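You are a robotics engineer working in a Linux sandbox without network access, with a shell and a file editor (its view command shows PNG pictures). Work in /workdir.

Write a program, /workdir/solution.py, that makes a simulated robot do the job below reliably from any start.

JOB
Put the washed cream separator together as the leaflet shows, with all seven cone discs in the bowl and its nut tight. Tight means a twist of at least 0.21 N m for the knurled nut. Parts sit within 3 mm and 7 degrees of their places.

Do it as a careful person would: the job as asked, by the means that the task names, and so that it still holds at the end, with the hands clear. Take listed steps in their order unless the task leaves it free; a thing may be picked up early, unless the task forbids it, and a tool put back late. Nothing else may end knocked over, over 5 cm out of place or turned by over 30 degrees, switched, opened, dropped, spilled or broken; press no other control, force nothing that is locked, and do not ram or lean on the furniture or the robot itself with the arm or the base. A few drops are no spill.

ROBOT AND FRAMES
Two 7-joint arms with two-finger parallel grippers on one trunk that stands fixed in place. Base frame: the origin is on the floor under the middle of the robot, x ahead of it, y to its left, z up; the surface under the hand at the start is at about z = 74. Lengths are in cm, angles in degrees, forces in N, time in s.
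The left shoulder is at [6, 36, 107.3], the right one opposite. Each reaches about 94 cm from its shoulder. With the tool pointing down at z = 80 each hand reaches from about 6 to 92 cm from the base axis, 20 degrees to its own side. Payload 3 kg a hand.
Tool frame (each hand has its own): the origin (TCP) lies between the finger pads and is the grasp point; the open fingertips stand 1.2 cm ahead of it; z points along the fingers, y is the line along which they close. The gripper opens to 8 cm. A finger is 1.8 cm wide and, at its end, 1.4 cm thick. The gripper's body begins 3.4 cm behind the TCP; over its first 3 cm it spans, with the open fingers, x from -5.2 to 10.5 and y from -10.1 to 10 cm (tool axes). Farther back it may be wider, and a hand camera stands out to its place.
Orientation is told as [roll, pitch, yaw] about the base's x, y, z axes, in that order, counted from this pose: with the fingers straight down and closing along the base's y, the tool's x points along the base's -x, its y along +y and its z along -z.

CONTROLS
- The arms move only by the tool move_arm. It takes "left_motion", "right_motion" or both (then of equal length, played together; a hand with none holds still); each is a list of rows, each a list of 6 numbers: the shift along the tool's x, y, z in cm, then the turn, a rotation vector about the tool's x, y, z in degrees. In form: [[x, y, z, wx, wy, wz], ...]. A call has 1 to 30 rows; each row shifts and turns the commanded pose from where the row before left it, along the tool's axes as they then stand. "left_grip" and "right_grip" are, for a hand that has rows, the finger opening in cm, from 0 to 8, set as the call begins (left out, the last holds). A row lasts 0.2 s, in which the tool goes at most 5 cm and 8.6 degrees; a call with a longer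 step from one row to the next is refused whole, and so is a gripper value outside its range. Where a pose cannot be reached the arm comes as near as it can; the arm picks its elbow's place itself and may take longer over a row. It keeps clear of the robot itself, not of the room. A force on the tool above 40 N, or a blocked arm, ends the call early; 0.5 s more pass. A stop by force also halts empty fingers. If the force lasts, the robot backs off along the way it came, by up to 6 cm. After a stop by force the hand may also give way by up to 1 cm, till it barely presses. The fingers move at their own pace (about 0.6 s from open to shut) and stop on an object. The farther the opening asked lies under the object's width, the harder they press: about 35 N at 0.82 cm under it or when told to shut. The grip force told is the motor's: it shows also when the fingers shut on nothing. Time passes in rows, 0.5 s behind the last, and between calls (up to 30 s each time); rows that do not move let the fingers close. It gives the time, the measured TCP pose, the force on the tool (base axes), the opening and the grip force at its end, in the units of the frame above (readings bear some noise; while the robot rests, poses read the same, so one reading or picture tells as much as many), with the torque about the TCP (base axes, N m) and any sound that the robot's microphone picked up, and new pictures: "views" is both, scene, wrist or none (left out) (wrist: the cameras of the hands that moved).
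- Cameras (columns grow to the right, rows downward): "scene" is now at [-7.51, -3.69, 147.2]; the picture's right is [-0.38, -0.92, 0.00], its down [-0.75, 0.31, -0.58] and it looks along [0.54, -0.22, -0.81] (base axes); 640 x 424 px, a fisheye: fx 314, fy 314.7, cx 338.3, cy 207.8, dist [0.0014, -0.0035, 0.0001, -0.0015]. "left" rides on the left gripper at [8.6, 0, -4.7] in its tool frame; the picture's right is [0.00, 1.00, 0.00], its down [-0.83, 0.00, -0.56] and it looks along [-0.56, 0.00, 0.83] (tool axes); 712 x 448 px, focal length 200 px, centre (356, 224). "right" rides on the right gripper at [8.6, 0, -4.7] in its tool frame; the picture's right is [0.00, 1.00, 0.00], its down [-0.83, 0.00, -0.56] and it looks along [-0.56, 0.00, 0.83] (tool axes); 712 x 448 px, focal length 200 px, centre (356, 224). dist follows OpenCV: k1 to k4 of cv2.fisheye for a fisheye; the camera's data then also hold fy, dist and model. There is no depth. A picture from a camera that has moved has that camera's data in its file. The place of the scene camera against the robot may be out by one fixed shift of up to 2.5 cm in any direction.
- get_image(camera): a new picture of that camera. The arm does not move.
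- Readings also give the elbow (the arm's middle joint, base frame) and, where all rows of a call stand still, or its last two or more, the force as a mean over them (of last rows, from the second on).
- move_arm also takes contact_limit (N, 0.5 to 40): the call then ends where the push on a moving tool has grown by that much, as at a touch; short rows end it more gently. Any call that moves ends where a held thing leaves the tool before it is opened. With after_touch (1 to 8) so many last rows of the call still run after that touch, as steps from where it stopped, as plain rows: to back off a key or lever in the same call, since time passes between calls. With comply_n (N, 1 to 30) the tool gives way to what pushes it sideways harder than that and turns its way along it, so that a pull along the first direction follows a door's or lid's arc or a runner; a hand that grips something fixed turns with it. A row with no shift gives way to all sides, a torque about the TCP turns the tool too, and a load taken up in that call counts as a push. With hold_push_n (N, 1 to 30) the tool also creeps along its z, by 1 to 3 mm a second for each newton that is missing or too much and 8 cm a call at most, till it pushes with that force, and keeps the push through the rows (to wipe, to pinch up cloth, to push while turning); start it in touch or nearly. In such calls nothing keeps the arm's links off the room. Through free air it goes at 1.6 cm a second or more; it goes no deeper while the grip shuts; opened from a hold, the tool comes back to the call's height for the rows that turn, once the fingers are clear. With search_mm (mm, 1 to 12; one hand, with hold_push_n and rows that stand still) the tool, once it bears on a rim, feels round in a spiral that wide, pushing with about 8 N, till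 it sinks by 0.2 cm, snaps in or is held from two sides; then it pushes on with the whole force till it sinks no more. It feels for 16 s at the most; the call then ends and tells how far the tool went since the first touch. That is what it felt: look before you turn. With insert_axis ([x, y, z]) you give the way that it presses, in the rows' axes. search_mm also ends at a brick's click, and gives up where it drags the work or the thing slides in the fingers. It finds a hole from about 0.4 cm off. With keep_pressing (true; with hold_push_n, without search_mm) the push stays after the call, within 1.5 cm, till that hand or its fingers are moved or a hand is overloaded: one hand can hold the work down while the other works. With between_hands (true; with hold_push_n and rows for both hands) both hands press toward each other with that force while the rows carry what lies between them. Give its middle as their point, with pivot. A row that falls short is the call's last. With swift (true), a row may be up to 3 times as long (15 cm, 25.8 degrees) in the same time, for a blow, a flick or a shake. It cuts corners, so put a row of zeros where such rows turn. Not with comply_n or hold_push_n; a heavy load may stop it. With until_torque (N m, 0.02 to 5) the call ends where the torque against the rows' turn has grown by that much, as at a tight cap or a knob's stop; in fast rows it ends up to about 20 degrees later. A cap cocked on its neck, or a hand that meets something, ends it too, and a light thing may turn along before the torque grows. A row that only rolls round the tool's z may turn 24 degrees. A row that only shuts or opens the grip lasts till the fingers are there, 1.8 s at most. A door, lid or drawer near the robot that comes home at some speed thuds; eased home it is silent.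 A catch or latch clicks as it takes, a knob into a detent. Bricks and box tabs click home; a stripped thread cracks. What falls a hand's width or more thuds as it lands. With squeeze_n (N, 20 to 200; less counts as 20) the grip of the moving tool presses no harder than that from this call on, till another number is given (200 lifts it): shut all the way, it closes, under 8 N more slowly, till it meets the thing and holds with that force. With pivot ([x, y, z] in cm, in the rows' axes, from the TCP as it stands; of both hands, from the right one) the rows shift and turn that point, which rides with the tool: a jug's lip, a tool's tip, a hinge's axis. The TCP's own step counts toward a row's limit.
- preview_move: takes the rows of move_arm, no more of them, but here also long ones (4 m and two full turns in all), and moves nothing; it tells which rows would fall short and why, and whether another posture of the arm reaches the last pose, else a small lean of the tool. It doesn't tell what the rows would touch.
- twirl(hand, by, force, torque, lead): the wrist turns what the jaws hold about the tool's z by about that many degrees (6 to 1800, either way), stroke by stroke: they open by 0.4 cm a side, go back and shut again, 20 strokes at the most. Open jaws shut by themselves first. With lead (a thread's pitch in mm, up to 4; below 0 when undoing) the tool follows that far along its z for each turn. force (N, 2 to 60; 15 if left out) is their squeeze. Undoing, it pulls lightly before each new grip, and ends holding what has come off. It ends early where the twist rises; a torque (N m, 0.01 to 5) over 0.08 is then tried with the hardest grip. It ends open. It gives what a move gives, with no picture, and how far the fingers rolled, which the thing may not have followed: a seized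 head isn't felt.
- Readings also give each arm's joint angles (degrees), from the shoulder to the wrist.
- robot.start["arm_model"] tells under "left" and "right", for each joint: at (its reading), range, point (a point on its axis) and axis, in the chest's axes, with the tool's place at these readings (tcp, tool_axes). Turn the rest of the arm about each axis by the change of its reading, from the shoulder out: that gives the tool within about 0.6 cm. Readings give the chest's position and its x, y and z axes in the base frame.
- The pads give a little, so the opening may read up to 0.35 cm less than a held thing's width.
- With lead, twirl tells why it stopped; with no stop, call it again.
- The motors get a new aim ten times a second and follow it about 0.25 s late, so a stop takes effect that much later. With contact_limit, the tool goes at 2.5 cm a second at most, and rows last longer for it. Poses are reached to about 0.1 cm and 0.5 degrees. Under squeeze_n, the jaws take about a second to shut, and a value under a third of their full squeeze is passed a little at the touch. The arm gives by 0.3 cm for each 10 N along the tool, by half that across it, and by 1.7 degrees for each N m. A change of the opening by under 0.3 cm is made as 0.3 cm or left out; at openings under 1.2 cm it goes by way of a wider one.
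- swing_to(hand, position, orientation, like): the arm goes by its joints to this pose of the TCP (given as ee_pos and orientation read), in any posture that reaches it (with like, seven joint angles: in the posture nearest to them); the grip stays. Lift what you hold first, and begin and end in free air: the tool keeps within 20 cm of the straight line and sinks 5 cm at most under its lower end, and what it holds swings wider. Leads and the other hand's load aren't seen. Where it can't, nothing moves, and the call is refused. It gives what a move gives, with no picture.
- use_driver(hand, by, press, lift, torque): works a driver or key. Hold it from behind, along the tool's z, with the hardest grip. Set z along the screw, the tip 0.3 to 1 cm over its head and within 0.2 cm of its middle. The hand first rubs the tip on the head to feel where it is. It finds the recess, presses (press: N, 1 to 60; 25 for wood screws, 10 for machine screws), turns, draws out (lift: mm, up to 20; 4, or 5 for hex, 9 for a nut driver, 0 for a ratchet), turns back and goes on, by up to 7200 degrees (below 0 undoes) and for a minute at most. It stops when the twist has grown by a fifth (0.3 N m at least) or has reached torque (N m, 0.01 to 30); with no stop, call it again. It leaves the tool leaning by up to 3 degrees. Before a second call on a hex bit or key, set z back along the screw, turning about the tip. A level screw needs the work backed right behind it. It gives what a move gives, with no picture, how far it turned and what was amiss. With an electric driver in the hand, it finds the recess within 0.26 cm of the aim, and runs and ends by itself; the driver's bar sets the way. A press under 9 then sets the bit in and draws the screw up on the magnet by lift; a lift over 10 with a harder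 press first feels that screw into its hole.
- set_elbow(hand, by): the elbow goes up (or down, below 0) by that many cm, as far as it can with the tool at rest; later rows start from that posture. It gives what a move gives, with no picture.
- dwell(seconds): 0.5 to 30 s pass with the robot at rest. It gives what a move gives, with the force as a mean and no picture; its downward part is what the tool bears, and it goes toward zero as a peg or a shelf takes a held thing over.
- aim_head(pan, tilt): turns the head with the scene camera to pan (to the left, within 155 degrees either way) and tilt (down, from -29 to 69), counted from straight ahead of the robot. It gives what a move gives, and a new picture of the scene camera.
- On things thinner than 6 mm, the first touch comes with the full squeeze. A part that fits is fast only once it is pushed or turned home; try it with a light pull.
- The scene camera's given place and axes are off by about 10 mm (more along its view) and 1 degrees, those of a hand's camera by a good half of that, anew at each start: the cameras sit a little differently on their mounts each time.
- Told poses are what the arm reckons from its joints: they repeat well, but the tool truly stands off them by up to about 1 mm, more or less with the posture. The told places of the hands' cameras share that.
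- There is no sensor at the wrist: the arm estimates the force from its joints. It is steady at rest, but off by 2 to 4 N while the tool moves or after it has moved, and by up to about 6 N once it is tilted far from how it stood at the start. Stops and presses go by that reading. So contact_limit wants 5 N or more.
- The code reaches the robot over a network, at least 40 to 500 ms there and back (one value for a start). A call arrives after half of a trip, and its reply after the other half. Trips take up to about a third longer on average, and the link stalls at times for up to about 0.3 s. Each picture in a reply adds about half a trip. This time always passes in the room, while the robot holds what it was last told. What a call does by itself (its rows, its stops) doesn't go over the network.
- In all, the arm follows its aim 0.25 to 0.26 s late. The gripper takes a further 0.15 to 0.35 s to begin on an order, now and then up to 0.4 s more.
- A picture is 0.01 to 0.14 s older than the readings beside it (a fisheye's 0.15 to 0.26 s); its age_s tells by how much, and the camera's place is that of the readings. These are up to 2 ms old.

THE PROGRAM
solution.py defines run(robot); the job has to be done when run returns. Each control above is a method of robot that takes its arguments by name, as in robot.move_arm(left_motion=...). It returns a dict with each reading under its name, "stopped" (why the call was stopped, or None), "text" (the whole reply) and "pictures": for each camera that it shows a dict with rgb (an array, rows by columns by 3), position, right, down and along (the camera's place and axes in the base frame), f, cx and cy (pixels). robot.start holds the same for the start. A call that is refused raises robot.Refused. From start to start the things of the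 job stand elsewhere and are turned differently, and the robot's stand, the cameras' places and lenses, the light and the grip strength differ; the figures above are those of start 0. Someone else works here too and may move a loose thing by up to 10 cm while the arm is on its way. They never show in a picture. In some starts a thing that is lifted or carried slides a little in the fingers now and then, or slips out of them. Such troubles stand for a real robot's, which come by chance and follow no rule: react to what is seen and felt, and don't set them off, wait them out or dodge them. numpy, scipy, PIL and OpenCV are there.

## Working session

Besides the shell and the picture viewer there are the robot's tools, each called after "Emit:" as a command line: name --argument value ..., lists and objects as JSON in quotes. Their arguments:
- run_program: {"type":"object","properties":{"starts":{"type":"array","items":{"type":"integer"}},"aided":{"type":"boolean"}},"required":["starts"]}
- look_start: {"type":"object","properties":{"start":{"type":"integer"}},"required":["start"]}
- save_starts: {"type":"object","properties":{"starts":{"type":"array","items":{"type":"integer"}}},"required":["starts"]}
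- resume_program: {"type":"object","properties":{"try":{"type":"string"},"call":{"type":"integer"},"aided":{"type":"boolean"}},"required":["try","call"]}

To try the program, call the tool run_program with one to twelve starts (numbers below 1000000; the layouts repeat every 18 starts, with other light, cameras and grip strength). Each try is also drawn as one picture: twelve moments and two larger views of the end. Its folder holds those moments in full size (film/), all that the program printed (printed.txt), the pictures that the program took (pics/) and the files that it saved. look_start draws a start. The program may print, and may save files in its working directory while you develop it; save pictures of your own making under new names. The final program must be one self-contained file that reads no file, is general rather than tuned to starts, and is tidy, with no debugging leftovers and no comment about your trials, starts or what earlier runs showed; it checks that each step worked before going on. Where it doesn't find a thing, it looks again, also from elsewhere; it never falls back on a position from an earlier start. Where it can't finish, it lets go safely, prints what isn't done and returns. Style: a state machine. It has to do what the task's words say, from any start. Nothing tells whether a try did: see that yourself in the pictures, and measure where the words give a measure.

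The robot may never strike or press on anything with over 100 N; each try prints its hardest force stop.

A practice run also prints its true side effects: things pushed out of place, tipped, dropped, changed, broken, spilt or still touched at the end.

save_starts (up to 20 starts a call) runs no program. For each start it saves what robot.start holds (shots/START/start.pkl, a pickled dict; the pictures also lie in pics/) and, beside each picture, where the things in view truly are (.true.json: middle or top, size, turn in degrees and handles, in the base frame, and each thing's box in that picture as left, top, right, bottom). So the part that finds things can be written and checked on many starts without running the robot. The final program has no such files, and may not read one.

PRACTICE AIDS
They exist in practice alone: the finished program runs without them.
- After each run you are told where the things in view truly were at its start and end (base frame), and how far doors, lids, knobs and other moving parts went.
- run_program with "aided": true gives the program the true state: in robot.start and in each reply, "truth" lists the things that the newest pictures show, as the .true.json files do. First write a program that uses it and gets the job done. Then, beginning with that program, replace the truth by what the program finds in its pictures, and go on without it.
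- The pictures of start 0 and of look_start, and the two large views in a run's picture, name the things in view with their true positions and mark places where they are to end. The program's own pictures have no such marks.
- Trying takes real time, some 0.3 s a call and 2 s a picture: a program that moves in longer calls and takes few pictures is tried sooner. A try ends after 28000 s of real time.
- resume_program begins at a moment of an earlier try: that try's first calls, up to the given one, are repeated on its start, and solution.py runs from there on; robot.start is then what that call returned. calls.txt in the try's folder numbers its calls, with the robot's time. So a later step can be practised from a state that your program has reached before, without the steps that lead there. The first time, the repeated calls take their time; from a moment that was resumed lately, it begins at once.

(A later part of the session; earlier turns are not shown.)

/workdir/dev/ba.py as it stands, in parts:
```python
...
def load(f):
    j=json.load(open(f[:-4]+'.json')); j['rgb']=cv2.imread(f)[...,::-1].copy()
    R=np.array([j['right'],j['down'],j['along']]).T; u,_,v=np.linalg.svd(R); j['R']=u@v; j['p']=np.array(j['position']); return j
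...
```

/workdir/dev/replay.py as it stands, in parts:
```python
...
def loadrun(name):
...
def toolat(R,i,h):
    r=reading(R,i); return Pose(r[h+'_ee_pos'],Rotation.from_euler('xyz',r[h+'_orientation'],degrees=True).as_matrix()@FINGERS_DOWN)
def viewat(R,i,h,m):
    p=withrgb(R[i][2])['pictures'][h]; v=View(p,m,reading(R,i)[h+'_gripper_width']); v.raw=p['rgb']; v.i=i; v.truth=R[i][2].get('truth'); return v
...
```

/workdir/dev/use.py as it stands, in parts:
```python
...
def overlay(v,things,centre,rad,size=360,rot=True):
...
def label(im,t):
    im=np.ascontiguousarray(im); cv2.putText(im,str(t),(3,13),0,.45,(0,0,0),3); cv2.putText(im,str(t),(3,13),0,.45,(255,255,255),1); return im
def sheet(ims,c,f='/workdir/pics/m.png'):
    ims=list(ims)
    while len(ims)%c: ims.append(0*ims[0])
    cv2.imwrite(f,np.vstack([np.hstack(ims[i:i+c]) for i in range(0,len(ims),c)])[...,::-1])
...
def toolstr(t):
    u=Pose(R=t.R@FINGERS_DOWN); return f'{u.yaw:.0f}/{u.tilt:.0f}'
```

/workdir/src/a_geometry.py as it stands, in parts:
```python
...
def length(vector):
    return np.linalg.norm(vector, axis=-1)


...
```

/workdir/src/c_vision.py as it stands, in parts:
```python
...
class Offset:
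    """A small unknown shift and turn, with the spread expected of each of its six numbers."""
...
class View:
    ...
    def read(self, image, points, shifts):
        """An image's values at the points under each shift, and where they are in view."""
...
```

```bash
cd /workdir && cat dev/ed.py dev/odd.py dev/rec.py dev/crop.py dev/replay.py dev/use.py dev/rerun.py; ls runs | tail -30; df -h . | tail -1
```

```text
def sub(p,*pairs):
    p='/workdir/src/'+p; s=open(p).read()
    for a,b in pairs:
        assert a in s,(p,a); s=s.replace(a,b)
    open(p,'w').write(s)
def cut(p,a,b,new):
    p='/workdir/src/'+p; s=open(p).read(); i=s.index(a); j=s.index(b,i) if b else len(s); open(p,'w').write(s[:i]+new+s[j:])
# print only the unusual lines of the logs
import sys,re,glob,numpy as np
for f in sorted(sum((glob.glob(f'/workdir/runs/{a}/log.txt') for a in sys.argv[1:]),[])):
    print('==',f.split('/')[-2]); step=None; touches=0
    def out(l):
        global step
        if step: print(re.sub(r' t \d+ real \d+','',step)); step=None
        if l: print(l)
    for l in open(f):
        l=re.sub(r' +',' ',l.rstrip()).replace('stopped in row','row').replace('move_arm ','').replace('[ ','[').replace(' ]',']')[:170]
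        V=[np.array(x.split(),float) for x in re.findall(r'\[([-\d. ]+)\]',l)]
        if l.startswith('STEP'):
            step=l; touches=0; kind=l.split()[2]
            if 'try 1' not in l or 'ASIDE' in l or float(re.search(r'cost ([\d.]+)',l)[1])>12: out('')
        elif 'refit' in l:
            s=float(re.search(r'score ([\d.]+)',l)[1])
            if s<.38 or abs(V[0]).max()>.3 or abs(V[1]).max()>3 or (len(V)>2 and abs(V[2]).max()>.25): out(l)
        elif 'TOUCH' in l:
            touches+=1
            if 5>touches>2: out(l)
        elif 'twirl' in l:
            if 'None' not in l: print(l.replace('the twist at the wrist rose to the torque asked for','TIGHT'))
        elif 'foot' in l:
            if kind not in('ring','disc','neck','nut') and abs(float(l.split()[1]))>.22: out(l)
        elif not l.startswith(('survey',' preview')): out(l)
import sys; exec(open('/workdir/dev/use.py').read())
R=pickle.load(open(f'/workdir/runs/{sys.argv[1]}/rec.pkl','rb'))
a,b=(int(x) for x in sys.argv[2:4]) if len(sys.argv)>3 else (0,len(R))
for i,(n,k,r) in list(enumerate(R))[a:b]:
    if isinstance(r,str): print(i,n,r[:100]); continue
    if n in('preview_move','get_image'): print(i,n,k.get('camera',''),'' if n=='get_image' else 'every row' in r['text']); continue
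    for h in HANDS:
        if h+'_motion' in k or k.get('hand')==h:
            t=Pose(r[h+'_ee_pos'],Rotation.from_euler('xyz',r[h+'_orientation'],degrees=True).as_matrix()@FINGERS_DOWN)
            po=posture(h,t.p[None],t.R[None])
            print(i,h[0],'t%.0f'%r['t'],len(k.get(h+'_motion',[])),t.p,toolstr(t),'w',r[h+'_gripper_width'],'F',np.round(r[h+'_ft_force']),*(['J',np.round(r[h+'_joint angles']),'roll %.0f'%po[2][0]] if '-j' in sys.argv else []),{a:b for a,b in k.items() if 'motion' not in a and a!='insert_axis'} or '',(r['stopped'] or '')[-30:])
# crop.py run:call[,call..] ... : middle parts of hand pictures
exec(open('/workdir/dev/replay.py').read()); ims=[]; wide='-w' in sys.argv
for a in sys.argv[1:]:
    if a[0]=='-': continue
    n,cs=a.split(':'); R=loadrun(n)
    for i in map(int,cs.split(',')):
        while isinstance(R[i][2],str) or not R[i][2]['pictures']: i-=1
        for h,p in withrgb(R[i][2])['pictures'].items():
            im=p['rgb'][::-1,::-1]; ims.append(label((im if wide else im[20:320,206:506]).copy(),f'{n[4:]} {i}'))
sheet(ims,min(len(ims),2 if wide else 5))
# helpers to work on a recorded run
exec(open('/workdir/dev/use.py').read())
def loadrun(name):
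    d=f'/workdir/runs/{name}'; R=pickle.load(open(d+'/rec.pkl','rb'))
    for h in HANDS+('scene',):
        fs=[(f,json.load(open(f[:-4]+'.json'))) for f in sorted(glob.glob(d+f'/pics/*_{h}.png'),key=lambda f:int(os.path.basename(f).split('_')[0]))]; i=0
        for n,k,r in R:
            if not isinstance(r,str) and h in r['pictures']:
                p=r['pictures'][h]
                for j in range(i,len(fs)):
                    if 'position' not in fs[j][1] or length(np.array(fs[j][1]['position'])-p['position'])<.03: p['file']=fs[j][0]; i=j+1; break
    return R
def withrgb(r):
    r=dict(r); r['pictures']={h:dict(p,rgb=cv2.imread(p['file'])[...,::-1].copy()) for h,p in r['pictures'].items() if 'file' in p}; return r
def reading(R,i):
    while isinstance(R[i][2],str) or 'left_ee_pos' not in R[i][2]: i-=1
    return R[i][2]
def toolat(R,i,h):
    r=reading(R,i); return Pose(r[h+'_ee_pos'],Rotation.from_euler('xyz',r[h+'_orientation'],degrees=True).as_matrix()@FINGERS_DOWN)
def viewat(R,i,h,m):
    p=withrgb(R[i][2])['pictures'][h]; v=View(p,m,reading(R,i)[h+'_gripper_width']); v.raw=p['rgb']; v.i=i; v.truth=R[i][2].get('truth'); return v
def viewsof(R,h,m,a=0,b=10**6):
    return [viewat(R,i,h,m) for i in range(a,min(b,len(R))) if not isinstance(R[i][2],str) and h in R[i][2]['pictures']]
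class End(Exception): pass
class Fake:
    class Refused(Exception): pass
    def __init__(s,R): s.R=R; s.i=0; s.start=withrgb(R[0][2])
    def __getattr__(s,name):
        def f(**k):
            s.i+=1
            if s.i>=len(s.R) or s.R[s.i][0]!=name: raise End((s.i,name))
            if isinstance(s.R[s.i][2],str): raise s.Refused(s.R[s.i][2])
            return withrgb(s.R[s.i][2])
        return f
def surveyed(R):
    J=Job(Fake(R)); J.survey(); return J
def err(t,tr):
    E=[t.pose([2.5*(t.kind in SPOUT_YAW),0,t.shape.height/2])-x['centre'] for x in tr or [] if KN.get(x['name'])==t.kind]
    return min(E,key=length) if E else None
import glob,json,pickle,sys,time,os
exec(''.join(open(f).read() for f in sorted(glob.glob('/workdir/src/[a-z]_*.py'))))
np.set_printoptions(precision=2,suppress=True,linewidth=200)
def loadpic(f):
    j=json.load(open(f[:-4]+'.json')); j['rgb']=cv2.imread(f)[...,::-1].copy(); return j
def loadview(f,m,w=8):
    p=loadpic(f); v=View(p,m,w); v.raw=p['rgb']; v.name=f; return v
KN={'bowl base':'base','rubber ring':'ring','cone disc':'disc','necked disc':'neck','bowl hood':'hood','milk spout':'milk','cream spout':'cream','float chamber':'chamber','float':'float','milk vat':'vat','vat stopper':'stopper','knurled nut':'nut','bowl nut':'nut'}
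def truth(n):
    out=[]
    for t in json.load(open(f'/workdir/shots/{n%18}/pics/000_scene.true.json'))['things']:
        p=np.r_[t['centre'][:2],t['foot_top_z'][0]]
        if 'spout' in t['name']: p-=2.5*heading(t['yaw'])
        out.append(Thing(KN[t['name']],Pose(p,spin(t['yaw'])),(.1,.1,.02,.1,.1,1)))
    return out
def overlay(v,things,centre,rad,size=360,rot=True):
    u=v.project(np.array(centre)); h=rad*v.focal/v.pose.local(np.array(centre))[2]; s=size/(2*h)
    A=np.array([[-s,0,size/2+s*u[0]],[0,-s,size/2+s*u[1]]]); raw=getattr(v,'raw',None)
    raw=(v.rgb.clip(0,255).astype(np.uint8) if raw is None else raw)
    im=cv2.warpAffine(raw,A,(size,size),flags=cv2.INTER_CUBIC)
    for t in things:
        P,_=v.edges(t.shape,t.pose); P=P[v.sees(P,[o for o in things if o is not t])]
        for q in v.project(P)@A[:,:2].T+A[:,2]:
            if 0<=q[0]<size-1 and 0<=q[1]<size-1: im[int(q[1]):int(q[1])+2,int(q[0]):int(q[0])+2]=(0,255,0)
    return im
def full(v,things=(),s=1):
    raw=getattr(v,'raw',None); im=(v.rgb.clip(0,255).astype(np.uint8) if raw is None else raw).copy()
    im[cv2.morphologyEx(v.free,cv2.MORPH_GRADIENT,np.ones((2,2),np.uint8))>0]=(0,255,255)
    im=cv2.resize(im,None,fx=s,fy=s,interpolation=cv2.INTER_CUBIC if s>=1 else cv2.INTER_AREA)
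    for t in things:
        P,_=v.edges(t.shape,t.pose); P=P[v.sees(P,[o for o in things if o is not t])]
        for q in (v.project(P)+.5)*s: im[int(q[1]),int(q[0])]=(0,255,0)
    return im[::-1,::-1].copy()
def label(im,t):
    im=np.ascontiguousarray(im); cv2.putText(im,str(t),(3,13),0,.45,(0,0,0),3); cv2.putText(im,str(t),(3,13),0,.45,(255,255,255),1); return im
def sheet(ims,c,f='/workdir/pics/m.png'):
    ims=list(ims)
    while len(ims)%c: ims.append(0*ims[0])
    cv2.imwrite(f,np.vstack([np.hstack(ims[i:i+c]) for i in range(0,len(ims),c)])[...,::-1])
def section(v,xy,rmax,z0,z1,res=.02,s=None):
    d=unit(np.r_[np.array(xy)-v.pose.p[:2],0]); s=np.array([d[1],-d[0],0]) if s is None else s
    r=np.arange(-rmax,rmax,res); z=np.arange(z1,z0,-res)
    P=np.r_[xy,0]+r[None,:,None]*s+z[:,None,None]*UP
    im=cv2.remap(v.raw,v.project(P).astype(np.float32),None,cv2.INTER_CUBIC)
    for a in range(-int(rmax),int(rmax)+1):
        for b in range(1,int(z1-z0)+1): cv2.circle(im,(int((a+rmax)/res),int((z1-z0-b)/res)),1,(0,255,0),-1)
    return im
def M1(h):
    m=Offset([.8]*6); m.value=np.array({'right':[.564,-.345,-.823,.062,-.297,.453],'left':[-.015,-.384,.156,.411,.064,-.016]}[h]); return m
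def survey(n):
    M=pickle.load(open('/workdir/dev/mounts.pkl','rb')); V=[]
    for h in HANDS:
        m=Offset([.8]*6); m.value=M[n,h]; V+=[loadview(f,m) for f in sorted(glob.glob(f'/workdir/runs/01[34]_start{n}/pics/*{h}.png'))]
    return V
def ortho(V,z=74,res=.3):
    xs=np.arange(125,15,-res); ys=np.arange(90,-95,-res); P=lattice(xs,ys,[z]); best=np.zeros(len(P)); im=np.zeros((len(P),3),np.uint8)
    for v in V:
        w=v.sees(P)/length(P-v.pose.p); k=w>best; best[k]=w[k]; im[k]=sample(v.rgb,v.project(P[k]))
    im=im.reshape(len(xs),len(ys),3)
    for x in range(20,125,20):
        for y in range(-80,90,20): cv2.circle(im,(int((90-y)/res),int((125-x)/res)),3 if (x,y)==(60,0) else 1,(0,255,0),-1)
    return im
def loadscene(n):
    d=pickle.load(open(f'/workdir/dev/scene{n%18}.pkl','rb')); S=Scene(); T=[Thing(k,Pose(p,R)) for k,p,R in d['things']]
    S.drive,S.loose=T[0],T[1:]; S.boards,S.pegs,S.furniture=d['boards'],d['pegs'],d['furniture']; return S
def toolstr(t):
    u=Pose(R=t.R@FINGERS_DOWN); return f'{u.yaw:.0f}/{u.tilt:.0f}'
# replay a recorded run through the present code, as far as the calls match (skips unmatched previews)
exec(open('/workdir/dev/replay.py').read()); exec(open('/workdir/dev/hook.py').read())
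R=loadrun(sys.argv[1]); os.makedirs('/tmp/rr',exist_ok=True); os.chdir('/tmp/rr')
class Loose(Fake):
    def __getattr__(s,name):
        while name!='preview_move' and s.i+1<len(s.R) and s.R[s.i+1][0]=='preview_move': s.i+=1
        return Fake.__getattr__(s,name)
run(Loose(R))
014_start25
014_start28
014_start33
015_start0
015_start7
016_start0
016_start7
017_start0
018_start1
018_start10
018_start11
018_start12
018_start13
018_start2
018_start3
018_start4
018_start5
018_start6
018_start8
018_start9
019_start10
019_start12
019_start14
019_start16
019_start2
019_start3
019_start4
019_start5
019_start6
019_start9
/dev/vda        252G  2.5G   79G   4% /
```

```bash
cd /workdir && export OMP_NUM_THREADS=1; python3 dev/rec.py 019_start4 292 320; echo; python3 dev/rec.py 019_start3 290 330 | tail -22; tail -25 runs/019_start4/log.txt | cut -c1-200
```

```text
292 get_image left 
293 l t741 1 [ 65.96 -11.92 106.09] -37/9 w 1.68 F [-1.  1.  0.]  
294 l t743 9 [ 65.98 -12.   101.91] -37/9 w 1.68 F [-0.  1. -0.] {'contact_limit': 7.0} 
295 get_image left 
296 l t745 2 [ 65.88 -11.95 100.98] -37/6 w 1.68 F [-1.  0.  0.] {'contact_limit': 7.0} 
297 l t747 12 [ 65.95 -11.91 100.57] -37/6 w 1.68 F [-0.  1.  1.] {'contact_limit': 6} , as far along as the tool got
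298 l t752 23 [ 66.31 -12.12 100.47] -37/8 w 1.69 F [-0.  2.  2.] {'contact_limit': 32} , as far along as the tool got
299 l t753 1 [ 66.27 -12.12 101.89] -37/8 w 1.68 F [-0.  2. -0.]  
300 get_image left 
301 l t755 3 [ 66.15 -12.01 100.86] -37/9 w 1.68 F [-1.  2.  0.] {'contact_limit': 7.0} 
302 l t757 12 [ 66.14 -12.03 100.49] -37/9 w 1.68 F [-2.  1.  1.] {'contact_limit': 6} , as far along as the tool got
303 l t763 25 [ 66.42 -12.19  99.75] -37/11 w 1.71 F [ 4. -1. 28.] {'contact_limit': 32} 
304 l t764 1 [ 66.23 -12.09  99.77] -37/11 w 1.71 F [ 2. -0.  7.]  
305 get_image left 
306 l t766 3 [ 65.11 -11.27  99.86] -37/24 w 1.71 F [-1.  1.  1.] {'contact_limit': 7.0} 
307 l t767 10 [ 65.1  -11.26  99.86] -37/23 w 1.71 F [-1.  2.  1.] {'contact_limit': 6} , as far along as the tool got
308 l t772 23 [ 65.43 -11.49  99.7 ] -37/25 w 1.72 F [-1.  1.  1.] {'contact_limit': 32} , as far along as the tool got
309 l t774 1 [ 65.43 -11.51 101.2 ] -37/25 w 1.72 F [-0.  1. -0.]  
310 get_image left 
311 l t775 3 [ 66.01 -11.93 100.04] -37/20 w 1.72 F [0. 0. 0.] {'contact_limit': 7.0} 
312 l t778 13 [ 66.01 -11.93  99.35] -37/20 w 1.72 F [ 1. -0.  1.] {'contact_limit': 6} , as far along as the tool got
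313 l t783 22 [ 66.11 -12.06  98.56] -37/21 w 1.72 F [-2.  2. 25.] {'contact_limit': 32} 
314 l t784 1 [ 66.11 -12.05  98.55] -37/21 w 1.72 F [ 0. -1.  4.]  
315 get_image left 

308 get_image right 
309 r t727 11 [ 40.17 -48.49  79.91] 16/8 w 1.9 F [-1.  0.  2.] {'contact_limit': 7.0} 
310 r t728 6 [ 40.21 -48.42  76.92] 16/8 w 1.9 F [-2.  1.  3.] {'contact_limit': 7.0} 
311 r t730 1 [ 40.2  -48.44  76.92] 16/8 w 0.18 F [-2.  1.  3.] {'squeeze_n': 200, 'right_grip': 0.0} 
312 r t736 24 [53.25 -6.24 93.78] 30/8 w 0.18 F [ 0. -0.  1.]  
313 get_image right 
314 r t738 3 [53.44 -6.11 92.7 ] 30/8 w 0.18 F [-0. -0.  2.] {'contact_limit': 7.0} 
315 r t740 8 [53.5  -6.18 91.55] 30/8 w 0.16 F [-1. -0.  2.] {'contact_limit': 6} , as far along as the tool got
316 r t742 1 [53.4  -6.14 91.54] 30/9 w 1.3 F [-1. -0.  2.] {'right_grip': 1.3} 
317 r t743 4 [53.49 -6.19 97.48] 30/9 w 1.3 F [ 1. -0. -1.]  
318 get_image right 
319 preview_move  True
320 r t748 11 [32.   -6.51 83.83] 45/8 w 6.41 F [-1.  0.  1.] {'right_grip': 6.4} 
321 get_image right 
322 r t751 11 [31.85 -6.69 78.87] 45/8 w 6.41 F [ 0. -0.  2.] {'contact_limit': 7.0} 
323 r t753 7 [31.96 -6.58 75.77] 45/8 w 6.41 F [-2. -0.  2.] {'contact_limit': 7.0} 
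324 r t755 1 [31.97 -6.59 75.77] 45/8 w 4.86 F [-2.  0.  2.] {'squeeze_n': 200, 'right_grip': 0.0} 
325 r t760 17 [51.16 -1.98 95.16] 37/8 w 4.86 F [-0. -3.  0.]  
326 get_image right 
327 r t761 1 [51.02 -2.01 95.17] 37/8 w 4.86 F [-0. -3.  0.]  
328 r t763 5 [51.06 -1.95 93.04] 38/9 w 4.86 F [-1. -0.  2.] {'contact_limit': 7.0} 
329 get_image right 
  #262 refit_held float score 0.49 d [-0.44  0.02 -0.02] rot [ 0.6 -2.9 -0.2] err [ 0.16  0.45 -0.09] truetilt 1
  #265 refit_held float score 0.45 d [-0.01  0.01 -0.02] rot [ 0.1 -0.1 -0. ] err [ 0.17  0.46 -0.03] truetilt 3
  #267 move_arm [ 66.03 -12.48  91.69] w 4.86 stopped in row 7 (right hand): TOUCH 
  foot 0.10 xy [ 0.03 -0.01]
  #270 refit_seated float score 0.67 d [ 0.02 -0.04 -0.09] rot [1.7 0.3 0. ] err [ 0.06  0.33 -0.1 ] truetilt 0
STEP 16 vat try 1 #272 t 695 real 1455 right wall [ 83.8  -47.97  74.07] 52/0 30/0 cost 0.19 
  #273 refit vat score 0.65 d [ 0.01  0.05 -0.03] rot [ 0.  0. -0.] err [0.1  0.09 0.05] truetilt 0
  #278 refit_held vat score 0.39 d [0.12 0.08 0.17] rot [-0.1  0.1  0.6] err [ 0.24  0.13 -0.09] truetilt 1
  #280 move_arm [62.94 -6.04 96.76] w 0.17 stopped in row 8 (right hand): TOUCH 
  foot -0.07 xy [ 0.05 -0.01]
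  #283 refit_seated vat score 0.51 d [-0.07 -0.06  0.03] rot [ 0.3 -0.3 -0. ] err [0.08 0.01 0.02] truetilt 0
STEP 17 stopper try 1 #286 t 723 real 1492 left across [78.96 18.04 75.04] -15/8 -37/8 cost 3.60 
  #287 refit stopper score 0.55 d [-0.02 -0.03  0.  ] rot [ 0.  0. -0.] 
  #292 refit_held stopper score 0.45 d [-0.04  0.02 -0.03] rot [-0.7  0.7  0.1] 
  #295 refit_held stopper score 0.48 d [-0.14 -0.02  0.01] rot [-0.1 -2.3  0. ] 
  #297 move_arm [ 65.95 -11.91 100.57] w 1.68 stopped in row 6 (left hand): TOUCH 
  #298 move_arm [ 66.31 -12.12 100.47] w 1.69 stopped in row 22 (left hand): TOUCH 
  #300 refit_held stopper score 0.50 d [ 0.27 -0.04 -0.26] rot [ 0.   3.3 -0. ] 
  #302 move_arm [ 66.14 -12.03 100.49] w 1.68 stopped in row 6 (left hand): TOUCH 
  #305 refit_held stopper score 0.48 d [-0.49 -0.04 -0.22] rot [ 0.5 14.3 -0.1] 
  #307 move_arm [ 65.1  -11.26  99.86] w 1.71 stopped in row 4 (left hand): TOUCH 
  #308 move_arm [ 65.43 -11.49  99.7 ] w 1.72 stopped in row 22 (left hand): TOUCH 
  #310 refit_held stopper score 0.63 d [ 0.67  0.01 -0.72] rot [ 0.2 -3.8 -0.1] 
  #312 move_arm [ 66.01 -11.93  99.35] w 1.72 stopped in row 7 (left hand): TOUCH 
  #315 refit_held stopper score 0.60 d [0.06 0.02 0.01] rot [ 0.1  0.2 -0. ] 
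```

```bash
cd /workdir && export OMP_NUM_THREADS=1; python3 dev/crop.py 019_start4:295,300,305,310,315 019_start3:9999 2>&1 | tail -1; python3 dev/crop.py 019_start4:295,300,305,310,315; for s in 3 16; do tail -9 runs/019_start$s/log.txt | cut -c1-160; done; for s in 1 11 13; do tail -7 runs/018_start$s/log.txt | cut -c1-160; done
```

```text
IndexError: list index out of range
STEP 17 stopper try 1 #350 t 800 real 1569 left across [63.46 29.13 75.09] -8/0 -38/0 cost 0.10 
  #351 refit stopper score 0.64 d [ 0.01  0.05 -0.  ] rot [ 0.  0. -0.] 
  #356 refit_held stopper score 0.55 d [-0.15 -0.01 -0.03] rot [ 0.5 -1.  -0. ] 
  #359 refit_held stopper score 0.55 d [-0.04 -0.   -0.01] rot [ 0.2 -0.6  0. ] 
  #361 move_arm [ 50.89  -2.05 100.33] w 1.68 stopped in row 6 (left hand): TOUCH 
  #362 move_arm [50.91 -2.   99.14] w 1.68 stopped in row 22 (left hand): TOUCH 
  #363 refit_held stopper score 0.55 d [ 0.03 -0.03 -0.01] rot [0.  0.2 0. ] 
  foot 0.05 xy [0.02 0.01]
  #366 refit_seated stopper score 0.65 d [ 0.03  0.   -0.13] rot [0.1 0.5 0. ] 
  #307 refit_seated vat score 0.56 d [ 0.    0.01 -0.01] rot [-0.  -0.1  0. ] err [ 0.1   0.01 -0.02] truetilt 0
STEP 17 stopper try 1 #310 t 663 real 1518 left across [63.19 22.24 75.1 ] -15/0 -37/0 cost 0.06 
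  #311 refit stopper score 0.63 d [-0.02 -0.01  0.  ] rot [ 0.  0. -0.] 
  #316 refit_held stopper score 0.62 d [-0.02  0.06  0.01] rot [ 0.1 -0.7  0. ] 
  #319 refit_held stopper score 0.52 d [0.02 0.   0.01] rot [0.1 0.  0. ] 
  #321 move_arm [ 56.06  -7.03 100.42] w 1.65 stopped in row 7 (left hand): TOUCH 
  #323 refit_held stopper score 0.54 d [ 0.02 -0.01 -0.02] rot [0.1 0.9 0. ] 
  foot 0.04 xy [-0.09 -0.02]
  #326 refit_seated stopper score 0.65 d [ 0.01 -0.05  0.04] rot [ 0.7  0.1 -0. ] 
  #297 refit_held stopper score 0.51 d [-0.01 -0.   -0.02] rot [-0.1 -0.1 -0. ] 
  #299 move_arm [ 56.    -1.96 100.64] w 1.67 stopped in row 5 (left hand): TOUCH 
  #301 refit_held stopper score 0.52 d [ 0.   -0.   -0.01] rot [-0.1 -0.1 -0. ] 
  #303 move_arm [ 56.1   -1.97 100.26] w 1.67 stopped in row 7 (left hand): TOUCH 
  #305 refit_held stopper score 0.53 d [-0.06 -0.01 -0.02] rot [ 0.1 -0.4  0. ] 
  foot 0.03 xy [ 0.14 -0.15]
  #308 refit_seated stopper score 0.67 d [-0.01 -0.02  0.12] rot [ 0.3 -0.2 -0. ] 
  #326 refit stopper score 0.60 d [-0.03  0.   -0.  ] rot [ 0.  0. -0.] 
  #331 refit_held stopper score 0.55 d [-0.05 -0.    0.01] rot [ 0.  -1.3 -0. ] 
  #334 refit_held stopper score 0.52 d [-0.03 -0.02 -0.  ] rot [ 0.  -0.5 -0. ] 
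  #336 move_arm [ 66.12   3.   100.39] w 1.68 stopped in row 6 (left hand): TOUCH 
  #338 refit_held stopper score 0.47 d [ 0.12  0.02 -0.02] rot [-0.   2.2  0. ] 
  foot 0.13 xy [ 0.07 -0.03]
  #341 refit_seated stopper score 0.67 d [ 0.14 -0.08  0.12] rot [1.2 2.1 0. ] 
  #291 refit stopper score 0.61 d [-0.42  0.16 -0.  ] rot [ 0.  0. -0.] 
  #296 refit_held stopper score 0.55 d [-0.03  0.01 -0.  ] rot [ 0.1 -1.2 -0. ] 
  #299 refit_held stopper score 0.53 d [-0.01 -0.   -0.01] rot [ 0.2 -0.5  0. ] 
  #301 move_arm [ 51.14 -16.89 100.39] w 1.66 stopped in row 7 (right hand): TOUCH 
  #303 refit_held stopper score 0.48 d [-0.05 -0.02 -0.02] rot [0.2 0.1 0. ] 
  foot 0.07 xy [0.19 0.08]
  #306 refit_seated stopper score 0.53 d [0.08 0.04 0.12] rot [-0.7  1.1  0. ] 
```

View /workdir/pics/m.png

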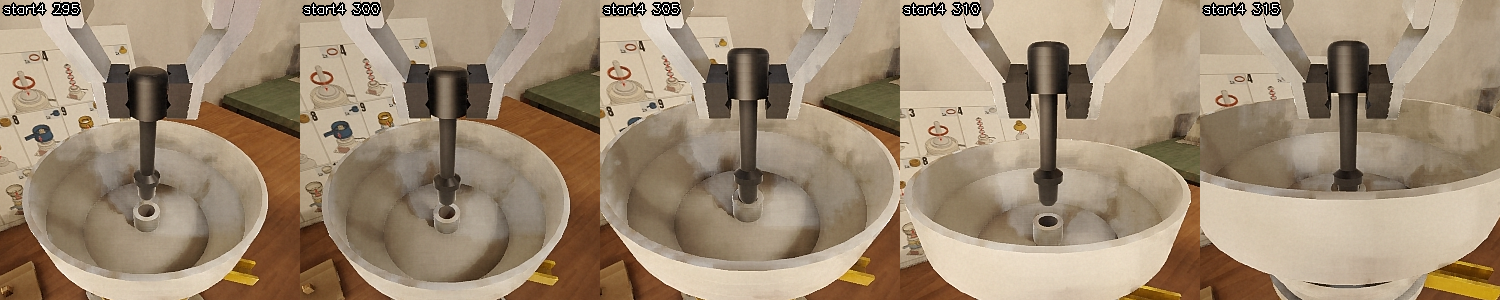

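```bash
cd /workdir && export OMP_NUM_THREADS=1; cat > dev/tw.py <<'E'
exec(open('/workdir/dev/replay.py').read())
for f in sorted(sum((glob.glob(f'/workdir/runs/{a}/rec.pkl') for a in sys.argv[1:]),[])):
    R=pickle.load(open(f,'rb')); out=[]
    for i,(n,k,r) in enumerate(R):
        if n=='twirl':
            h=k['hand']; a=toolat(R,i-1,h); b=toolat(R,i,h)
            ex={a:b for a,b in r.items() if not a.startswith(('left','right','chest','head','stop')) and a not in('t','text','pictures','truth')}
            out.append(f"{a.p[2]:.2f}>{b.p[2]:.2f} {toolstr(b)} d{length((a.p-b.p)[:2]):.2f} w{r[h+'_gripper_width']} {list(ex.values())} {'' if not r['stopped'] else 'TIGHT' if 'rose to' in r['stopped'] else r['stopped']}")
    if out: print(f.split('/')[-2],h,' | '.join(out))
E
python3 dev/tw.py '01[5-9]_*' | cut -c1-420; python3 - <<'E'
import pickle
R=pickle.load(open('/workdir/runs/019_start2/rec.pkl','rb'))
for n,k,r in R:
    if n=='twirl': print(k, [l for l in r['text'].split('\n') if not l.startswith(('left','right','chest','head','truth'))][:4], r['t'])
E
ls runs/019_start2 runs/019_start2/film
```

```text
016_start0 right 90.28>89.86 -97/1 d0.09 w4.21 [1020.0, 7]  | 89.86>89.56 -97/1 d0.09 w4.19 [900.0, 6]  | 89.56>89.47 -7/0 d0.03 w4.23 [326.0, 4] TIGHT
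016_start7 right 90.24>89.88 -99/1 d0.07 w4.24 [1020.0, 7]  | 89.88>89.44 -99/1 d0.01 w4.24 [900.0, 6]  | 89.44>89.31 -10/1 d0.11 w4.28 [319.0, 5] TIGHT
018_start1 left 90.17>89.71 103/0 d0.23 w4.23 [1120.0, 7]  | 89.71>89.42 103/0 d0.10 w4.23 [900.0, 6]  | 89.42>89.33 -106/0 d0.02 w4.13 [184.0, 4] TIGHT
018_start11 left 90.25>89.99 109/1 d0.14 w4.21 [1120.0, 7]  | 89.99>89.82 119/0 d0.03 w4.13 [890.0, 6]  | 89.82>89.95 -91/1 d0.11 w4.1 [745.0, 7] TIGHT
018_start13 left 90.14>89.71 87/1 d0.01 w4.23 [1120.0, 7]  | 89.71>89.45 97/1 d0.10 w4.29 [890.0, 6]  | 89.45>89.44 -116/1 d0.06 w4.19 [184.0, 4] TIGHT
018_start8 right 90.23>89.82 -100/1 d0.05 w4.12 [1030.0, 7]  | 89.82>89.52 -100/1 d0.12 w4.12 [900.0, 6]  | 89.52>89.30 10/1 d0.07 w4.15 [282.0, 4] TIGHT
019_start10 left 89.97>89.95 94/0 d0.12 w4.22 [1120.0, 7]  | 89.91>89.74 86/0 d0.02 w4.22 [880.0, 6]  | 89.71>89.71 -114/0 d0.02 w4.22 [222.0, 4] TIGHT
019_start12 right 89.99>89.62 -85/1 d0.02 w4.23 [1000.0, 7]  | 89.58>89.27 -85/1 d0.05 w4.2 [1000.0, 7]  | 89.40>89.30 7/1 d0.06 w4.3 [188.0, 4] TIGHT
019_start14 left 89.98>89.64 94/0 d0.08 w4.24 [1120.0, 7]  | 89.45>89.25 96/1 d1.26 w4.35 [880.0, 6]  | 89.29>89.32 -125/1 d0.01 w4.21 [235.0, 5] TIGHT
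019_start16 right 90.03>89.66 -111/0 d0.06 w4.24 [1040.0, 7]  | 89.64>89.26 -110/1 d0.07 w4.12 [1040.0, 7]  | 89.40>89.39 -72/0 d0.15 w4.2 [89.0, 3] TIGHT
019_start2 right 89.99>89.60 -91/0 d0.09 w4.21 [1020.0, 7]  | 89.57>89.24 -90/1 d0.16 w4.13 [1020.0, 7]  | 89.34>89.25 -89/0 d0.04 w4.25 [1020.0, 7]  | 89.36>89.20 -89/0 d0.11 w4.25 [1020.0, 7]  | 89.32>89.22 -90/1 d0.10 w4.13 [840.0, 6]  | 89.34>89.22 -89/0 d0.05 w4.13 [840.0, 6] 
019_start3 right 90.06>89.81 -103/0 d0.14 w4.12 [1040.0, 7]  | 89.62>89.26 -103/0 d0.10 w4.24 [1040.0, 7]  | 89.42>89.41 -67/0 d0.08 w4.21 [88.0, 3] TIGHT
019_start4 right 90.04>89.56 -108/0 d0.02 w4.26 [1030.0, 7]  | 89.56>89.23 -108/1 d0.05 w4.24 [1030.0, 7]  | 89.40>89.38 36/0 d0.03 w4.21 [162.0, 4] TIGHT
019_start5 right 89.99>89.70 -90/0 d0.03 w4.25 [1020.0, 7]  | 89.74>89.37 -91/0 d0.08 w4.11 [1020.0, 7]  | 89.36>89.30 78/0 d0.09 w4.22 [169.0, 5] TIGHT
019_start6 left 90.01>89.54 120/1 d0.09 w4.23 [1110.0, 7]  | 89.57>89.24 114/1 d0.04 w4.25 [880.0, 6]  | 88.86>89.08 119/1 d0.17 w5.1 [880.0, 6]  | 89.06>89.06 113/1 d0.15 w5.1 [880.0, 6]  | 89.03>88.93 114/1 d0.08 w5.1 [880.0, 6]  | 88.99>89.01 113/1 d0.12 w5.1 [880.0, 6] 
{'hand': 'right', 'by': 1800, 'force': 20, 'torque': 0.3, 'lead': 1.5} ['t: 465.8', 'fingers rolled: 1020.0', 'strokes: 7'] 465.8
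{'hand': 'right', 'by': 1800, 'force': 20, 'torque': 0.3, 'lead': 1.5} ['t: 534.1', 'fingers rolled: 1020.0', 'strokes: 7'] 534.1
{'hand': 'right', 'by': 1800, 'force': 20, 'torque': 0.3, 'lead': 1.5} ['t: 608.3', 'fingers rolled: 1020.0', 'strokes: 7'] 608.3
{'hand': 'right', 'by': 1800, 'force': 20, 'torque': 0.3, 'lead': 1.5} ['t: 684.1', 'fingers rolled: 1020.0', 'strokes: 7'] 684.1
{'hand': 'right', 'by': 1800, 'force': 20, 'torque': 0.3, 'lead': 1.5} ['t: 749.6', 'fingers rolled: 840.0', 'strokes: 6'] 749.6
{'hand': 'right', 'by': 1800, 'force': 20, 'torque': 0.3, 'lead': 1.5} ['t: 816.5', 'fingers rolled: 840.0', 'strokes: 6'] 816.5
runs/019_start2:
calls.txt
film
film.png
log.txt
pics
printed.txt
rec.pkl
solution.py

runs/019_start2/film:
00_0s.png
01_29s.png
02_79s.png
03_108s.png
04_139s.png
05_177s.png
06_208s.png
07_260s.png
08_324s.png
09_402s.png
10_684s.png
11_872s.png
```

```bash
cd /workdir && export OMP_NUM_THREADS=1; grep -A12 "STEP 1 " runs/019_start9/log.txt | cut -c1-170; grep -h "STEP 1 " runs/01[89]_*/log.txt | cut -c1-120
```

```text
STEP 1 ring try 1 #66 t 147 real 277 right inside [80.33 -1.84 75.9 ] 75/16 83/16 cost 11.51 
  #67 refit ring score 0.71 d [ 0.13 -0.04 -0.01] rot [-0.  0. -0.] err [ 0.16 -0.08  0.03] truetilt 0
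  #73 refit_held ring score 0.26 d [-0.85  0.24  0.69] rot [-0.5  9.5 -0.2] err [-0.18  1.07 -0.47] truetilt 1
  foot 3.05 xy [-0.04 -0.02]
  #79 refit_seated ring score 0.01 d [-0.04 -0.   -0.51] rot [ 1.5 -2.  -0. ] err [ 0.    0.96 -1.28] truetilt 19
  #82 refit_seated ring score 0.09 d [-0.02 -0.   -0.34] rot [0.8 0.2 0. ] err [ 0.02  0.96 -1.11] truetilt 19
  #85 refit_seated ring score 0.14 d [-0.01  0.01 -0.4 ] rot [-0.8 -0.5 -0. ] err [ 0.04  0.98 -1.16] truetilt 19
  !! check -> find #86 w 7.96
STEP 1 ring try 1 #51 t 186 real 1016 left inside [67.61 22.81 75.9 ] 45/0 -38/0 cost 0.37 
STEP 1 ring try 1 #80 t 283 real 1119 left inside [74.72 23.76 75.92] 52/0 -30/0 cost 0.67 
STEP 1 ring try 1 #64 t 207 real 1057 right inside [59.19  5.99 75.91] 53/0 22/0 cost 0.49 
STEP 1 ring try 1 #92 t 322 real 1166 left inside [77.34 22.71 75.9 ] 30/8 -30/8 cost 1.64 
STEP 1 ring try 1 #67 t 129 real 259 left inside [62.21 18.58 75.87] 45/0 -45/0 cost 1.14 
STEP 1 ring try 1 #52 t 118 real 232 right inside [75.44  3.28 75.87] 37/8 90/8 cost 5.31 
STEP 1 ring try 1 #70 t 137 real 258 left inside [63.95 10.67 75.87] -128/0 -45/0 cost 0.83 
STEP 1 ring try 1 #54 t 111 real 239 left inside [62.9  15.46 75.91] -53/0 -37/0 cost 0.86 
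STEP 1 ring try 1 #75 t 148 real 277 left inside [78.62 19.24 75.89] -23/0 -30/0 cost 1.49 
STEP 1 ring try 1 #82 t 174 real 313 left inside [63.63 22.36 75.92] -52/0 -38/0 cost 0.94 
STEP 1 ring try 1 #52 t 115 real 227 left inside [78.68 11.29 75.89] 37/8 -37/8 cost 3.31 
STEP 1 ring try 1 #52 t 106 real 227 left inside [74.12 21.61 75.89] -53/0 -30/0 cost 0.55 
STEP 1 ring try 1 #70 t 132 real 249 left inside [81.16 28.68 75.89] 37/8 -30/8 cost 1.94 
STEP 1 ring try 1 #66 t 147 real 277 right inside [80.33 -1.84 75.9 ] 75/16 83/16 cost 11.51 
```

```bash
cd /workdir; export OMP_NUM_THREADS=1; cat > /tmp/a.py <<'E'
exec(open('/workdir/dev/replay.py').read())
for run in ('019_start2','019_start6','019_start3','019_start12'):
    R=pickle.load(open(f'runs/{run}/rec.pkl','rb')); last=max(i for i,x in enumerate(R) if x[0]=='twirl'); first=min(i for i,x in enumerate(R) if x[0]=='twirl')
    print(run,first,last)
    for i in range(first,last+1):
        n,k,r=R[i]
        if n=='twirl': h=k['hand']; print('  ',i,r[h+'_ee_pos'],r[h+'_ft_force'],r[h+'_wrist_torque'],r.get('heard'))
    c=0
    for i in range(last,len(R)):
        r=R[i][2]
        if isinstance(r,str) or not r['pictures']: continue
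        for x in r.get('truth',[]):
            if 'nut' in x['name'] or 'hood' in x['name'] or 'base' in x['name']: print('  ',i,x['name'],x['centre'],x['yaw'],x['tilt']); c+=1
        if c: break
    for i in range(first,0,-1):
        r=R[i][2]
        if isinstance(r,str) or not r['pictures']: continue
        for x in r.get('truth',[]):
            if 'nut' in x['name'] or 'hood' in x['name'] or 'base' in x['name']: print('  before',i,x['name'],x['centre'],x['yaw'],x['tilt'])
        break
E
python3 /tmp/a.py; python3 dev/crop.py 019_start9:67,73,79,82,85
```

```text
019_start2 222 232
   222 [65.99, -2.01, 89.6] [0.9, 0.6, 2.3] [-0.13, 0.15, -0.13] None
   224 [66.03, -2.08, 89.24] [-0.1, 0.2, 1.7] [-0.21, 0.0, -0.1] None
   226 [66.03, -2.04, 89.25] [0.6, 0.8, 2.3] [-0.1, 0.03, 0.01] None
   228 [65.98, -2.09, 89.2] [0.4, -1.4, 2.2] [-0.03, 0.14, -0.2] None
   230 [65.98, -2.11, 89.22] [-0.8, -0.5, 2.6] [-0.14, -0.01, -0.02] None
   232 [66.01, -2.02, 89.22] [0.0, 0.2, 1.7] [-0.04, -0.08, 0.13] None
   236 bowl base [66.0, -2.0, 84.6] 176.0 0
   236 bowl hood [66.0, -2.0, 84.9] -85.0 0
  before 217 bowl base [66.0, -2.0, 84.6] -177.0 0
  before 217 bowl hood [66.0, -2.0, 84.9] -72.0 0
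019_start6 216 226
   216 [70.94, 2.96, 89.54] [0.4, -0.2, 2.4] [0.15, 0.11, 0.0] None
   218 [70.89, 2.96, 89.24] [0.5, 0.9, 0.9] [0.16, 0.16, -0.12] None
   220 [70.72, 2.9, 89.08] [-0.9, 1.3, 1.7] [0.06, -0.12, -0.02] None
   222 [70.94, 3.04, 89.06] [0.6, 1.1, 0.4] [0.09, 0.15, 0.02] None
   224 [70.81, 3.03, 88.93] [2.2, 0.2, 0.4] [0.14, 0.36, 0.15] None
   226 [70.96, 2.95, 89.01] [0.6, 0.1, 2.1] [0.07, 0.26, 0.1] None
   232 bowl base [71.0, 3.0, 84.6] -94.0 0
   232 bowl hood [70.9, 3.0, 84.9] 35.0 0
  before 212 bowl base [71.0, 3.0, 84.6] -92.0 0
  before 212 bowl hood [70.9, 3.0, 84.9] -44.0 0
019_start3 251 255
   251 [50.91, -1.92, 89.81] [0.8, -0.8, 0.5] [0.34, 0.13, -0.04] None
   253 [50.95, -2.01, 89.26] [-0.3, -0.4, 1.6] [0.1, -0.06, -0.05] None
   255 [50.97, -1.96, 89.41] [-0.6, 0.3, 1.6] [-0.04, -0.08, -0.12] None
   259 bowl base [51.0, -2.0, 84.6] 87.0 0
   259 bowl hood [51.0, -2.0, 84.9] 60.0 0
  before 246 bowl base [51.0, -2.0, 84.6] 86.0 0
  before 246 bowl hood [51.0, -2.0, 84.9] 60.0 0
019_start12 200 204
   200 [60.89, -17.07, 89.62] [-0.1, 0.0, 0.6] [0.1, 0.04, 0.01] None
   202 [60.88, -17.03, 89.27] [-0.2, 0.0, -1.4] [0.11, -0.11, 0.11] None
   204 [60.89, -17.01, 89.3] [0.4, -0.2, 0.1] [0.13, -0.07, 0.07] None
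   208 bowl base [61.0, -17.0, 84.6] -2.0 0
   208 bowl hood [61.0, -16.9, 84.9] -161.0 0
  before 196 bowl base [61.0, -17.0, 84.6] 0.0 0
  before 196 bowl hood [61.0, -16.9, 85.0] -159.0 0
```

View /workdir/pics/m.png

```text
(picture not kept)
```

```bash
cd /workdir && export OMP_NUM_THREADS=1; cat > /tmp/a.py <<'E'
exec(open('/workdir/dev/replay.py').read())
ims=[]
for run,cs in (('019_start2',(217,236,241)),('019_start6',(212,232))):
    R=loadrun(run)
    for i in cs:
        while isinstance(R[i][2],str) or not R[i][2]['pictures']: i-=1
        for h in R[i][2]['pictures']:
            v=viewat(R,i,h,Offset([1]*6)); c=[x['centre'] for x in R[217 if run[-1]=='2' else 212][2]['truth'] if 'base' in x['name']][0]
            ims.append(label(overlay(v,[],[c[0],c[1],88],4,300),f'{run} {i}'))
            print(i,[(x['name'],x['centre'],x['tilt']) for x in R[i][2]['truth'] if 'nut' in x['name']])
sheet(ims,5)
E
python3 /tmp/a.py; grep -A7 "STEP 11" runs/019_start2/log.txt | cut -c1-150
```

```text
217 []
236 []
241 []
212 []
232 []
STEP 11 nut try 1 #206 t 370 real 610 left across [ 48.04 -16.03  73.95] -52/0 -30/0 cost 0.00 
  #207 refit nut score 0.66 d [ 0.02 -0.16  0.  ] rot [-0. -0.  0.] 
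  #212 refit_held nut score 0.57 d [ 0.04 -0.09 -0.01] rot [ 0. -1. -0.] 
  #214 move_arm [66.2  -2.07 90.22] w 2.61 stopped in row 8 (left hand): TOUCH 
  foot 0.88 xy [ 0.05 -0.03]
  #217 refit_seated nut score 0.55 d [-0.02 -0.    0.1 ] rot [-0.  -1.1 -0. ] 
  #222 twirl [65.99 -2.01 89.6 ] w 4.21 None {'fingers rolled': 1020.0, 'strokes': 7}
  #224 twirl [66.03 -2.08 89.24] w 4.13 None {'fingers rolled': 1020.0, 'strokes': 7}
```

View /workdir/pics/m.png

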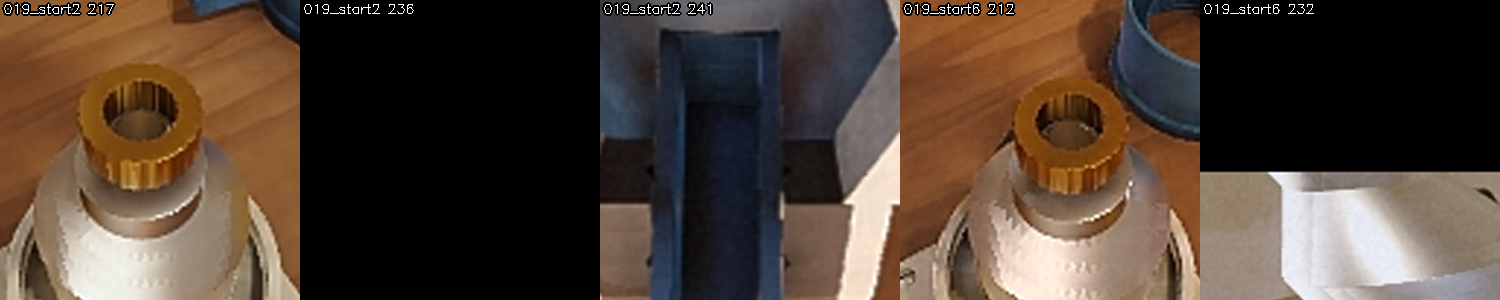

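```bash
cd /workdir && export OMP_NUM_THREADS=1; python3 -c "
import cv2
a=cv2.imread('runs/019_start2/film.png'); print(a.shape); b=cv2.imread('runs/019_start2/film/10_684s.png'); print(b.shape)
h=a.shape[0]; cv2.imwrite('pics/m.png',a[int(h*.55):])
"; tail -5 runs/019_start2/printed.txt | cut -c1-300; sed -n 218,236p runs/019_start2/calls.txt | cut -c1-200
```

```text
(1000, 1280, 3)
(400, 640, 3)
Stopped: it would not go on. Not done: milk spout, cream spout, float chamber, float, milk vat, stopper.
MB 281 real 2302 cpu 51 ['approach -> find #47 w 4.99', 'find -> choose #54 w 8.00']
218 395.0 s move_arm
219 399.1 s move_arm
220 400.0 s move_arm
221 401.7 s move_arm
222 465.8 s twirl
223 469.6 s move_arm
224 534.1 s twirl
225 538.0 s move_arm
226 608.3 s twirl
227 612.0 s move_arm
228 684.1 s twirl
229 687.8 s move_arm
230 749.6 s twirl
231 753.5 s move_arm
232 816.5 s twirl
233 817.9 s move_arm
234 818.4 s preview_move
235 820.9 s move_arm
236 821.1 s get_image
```

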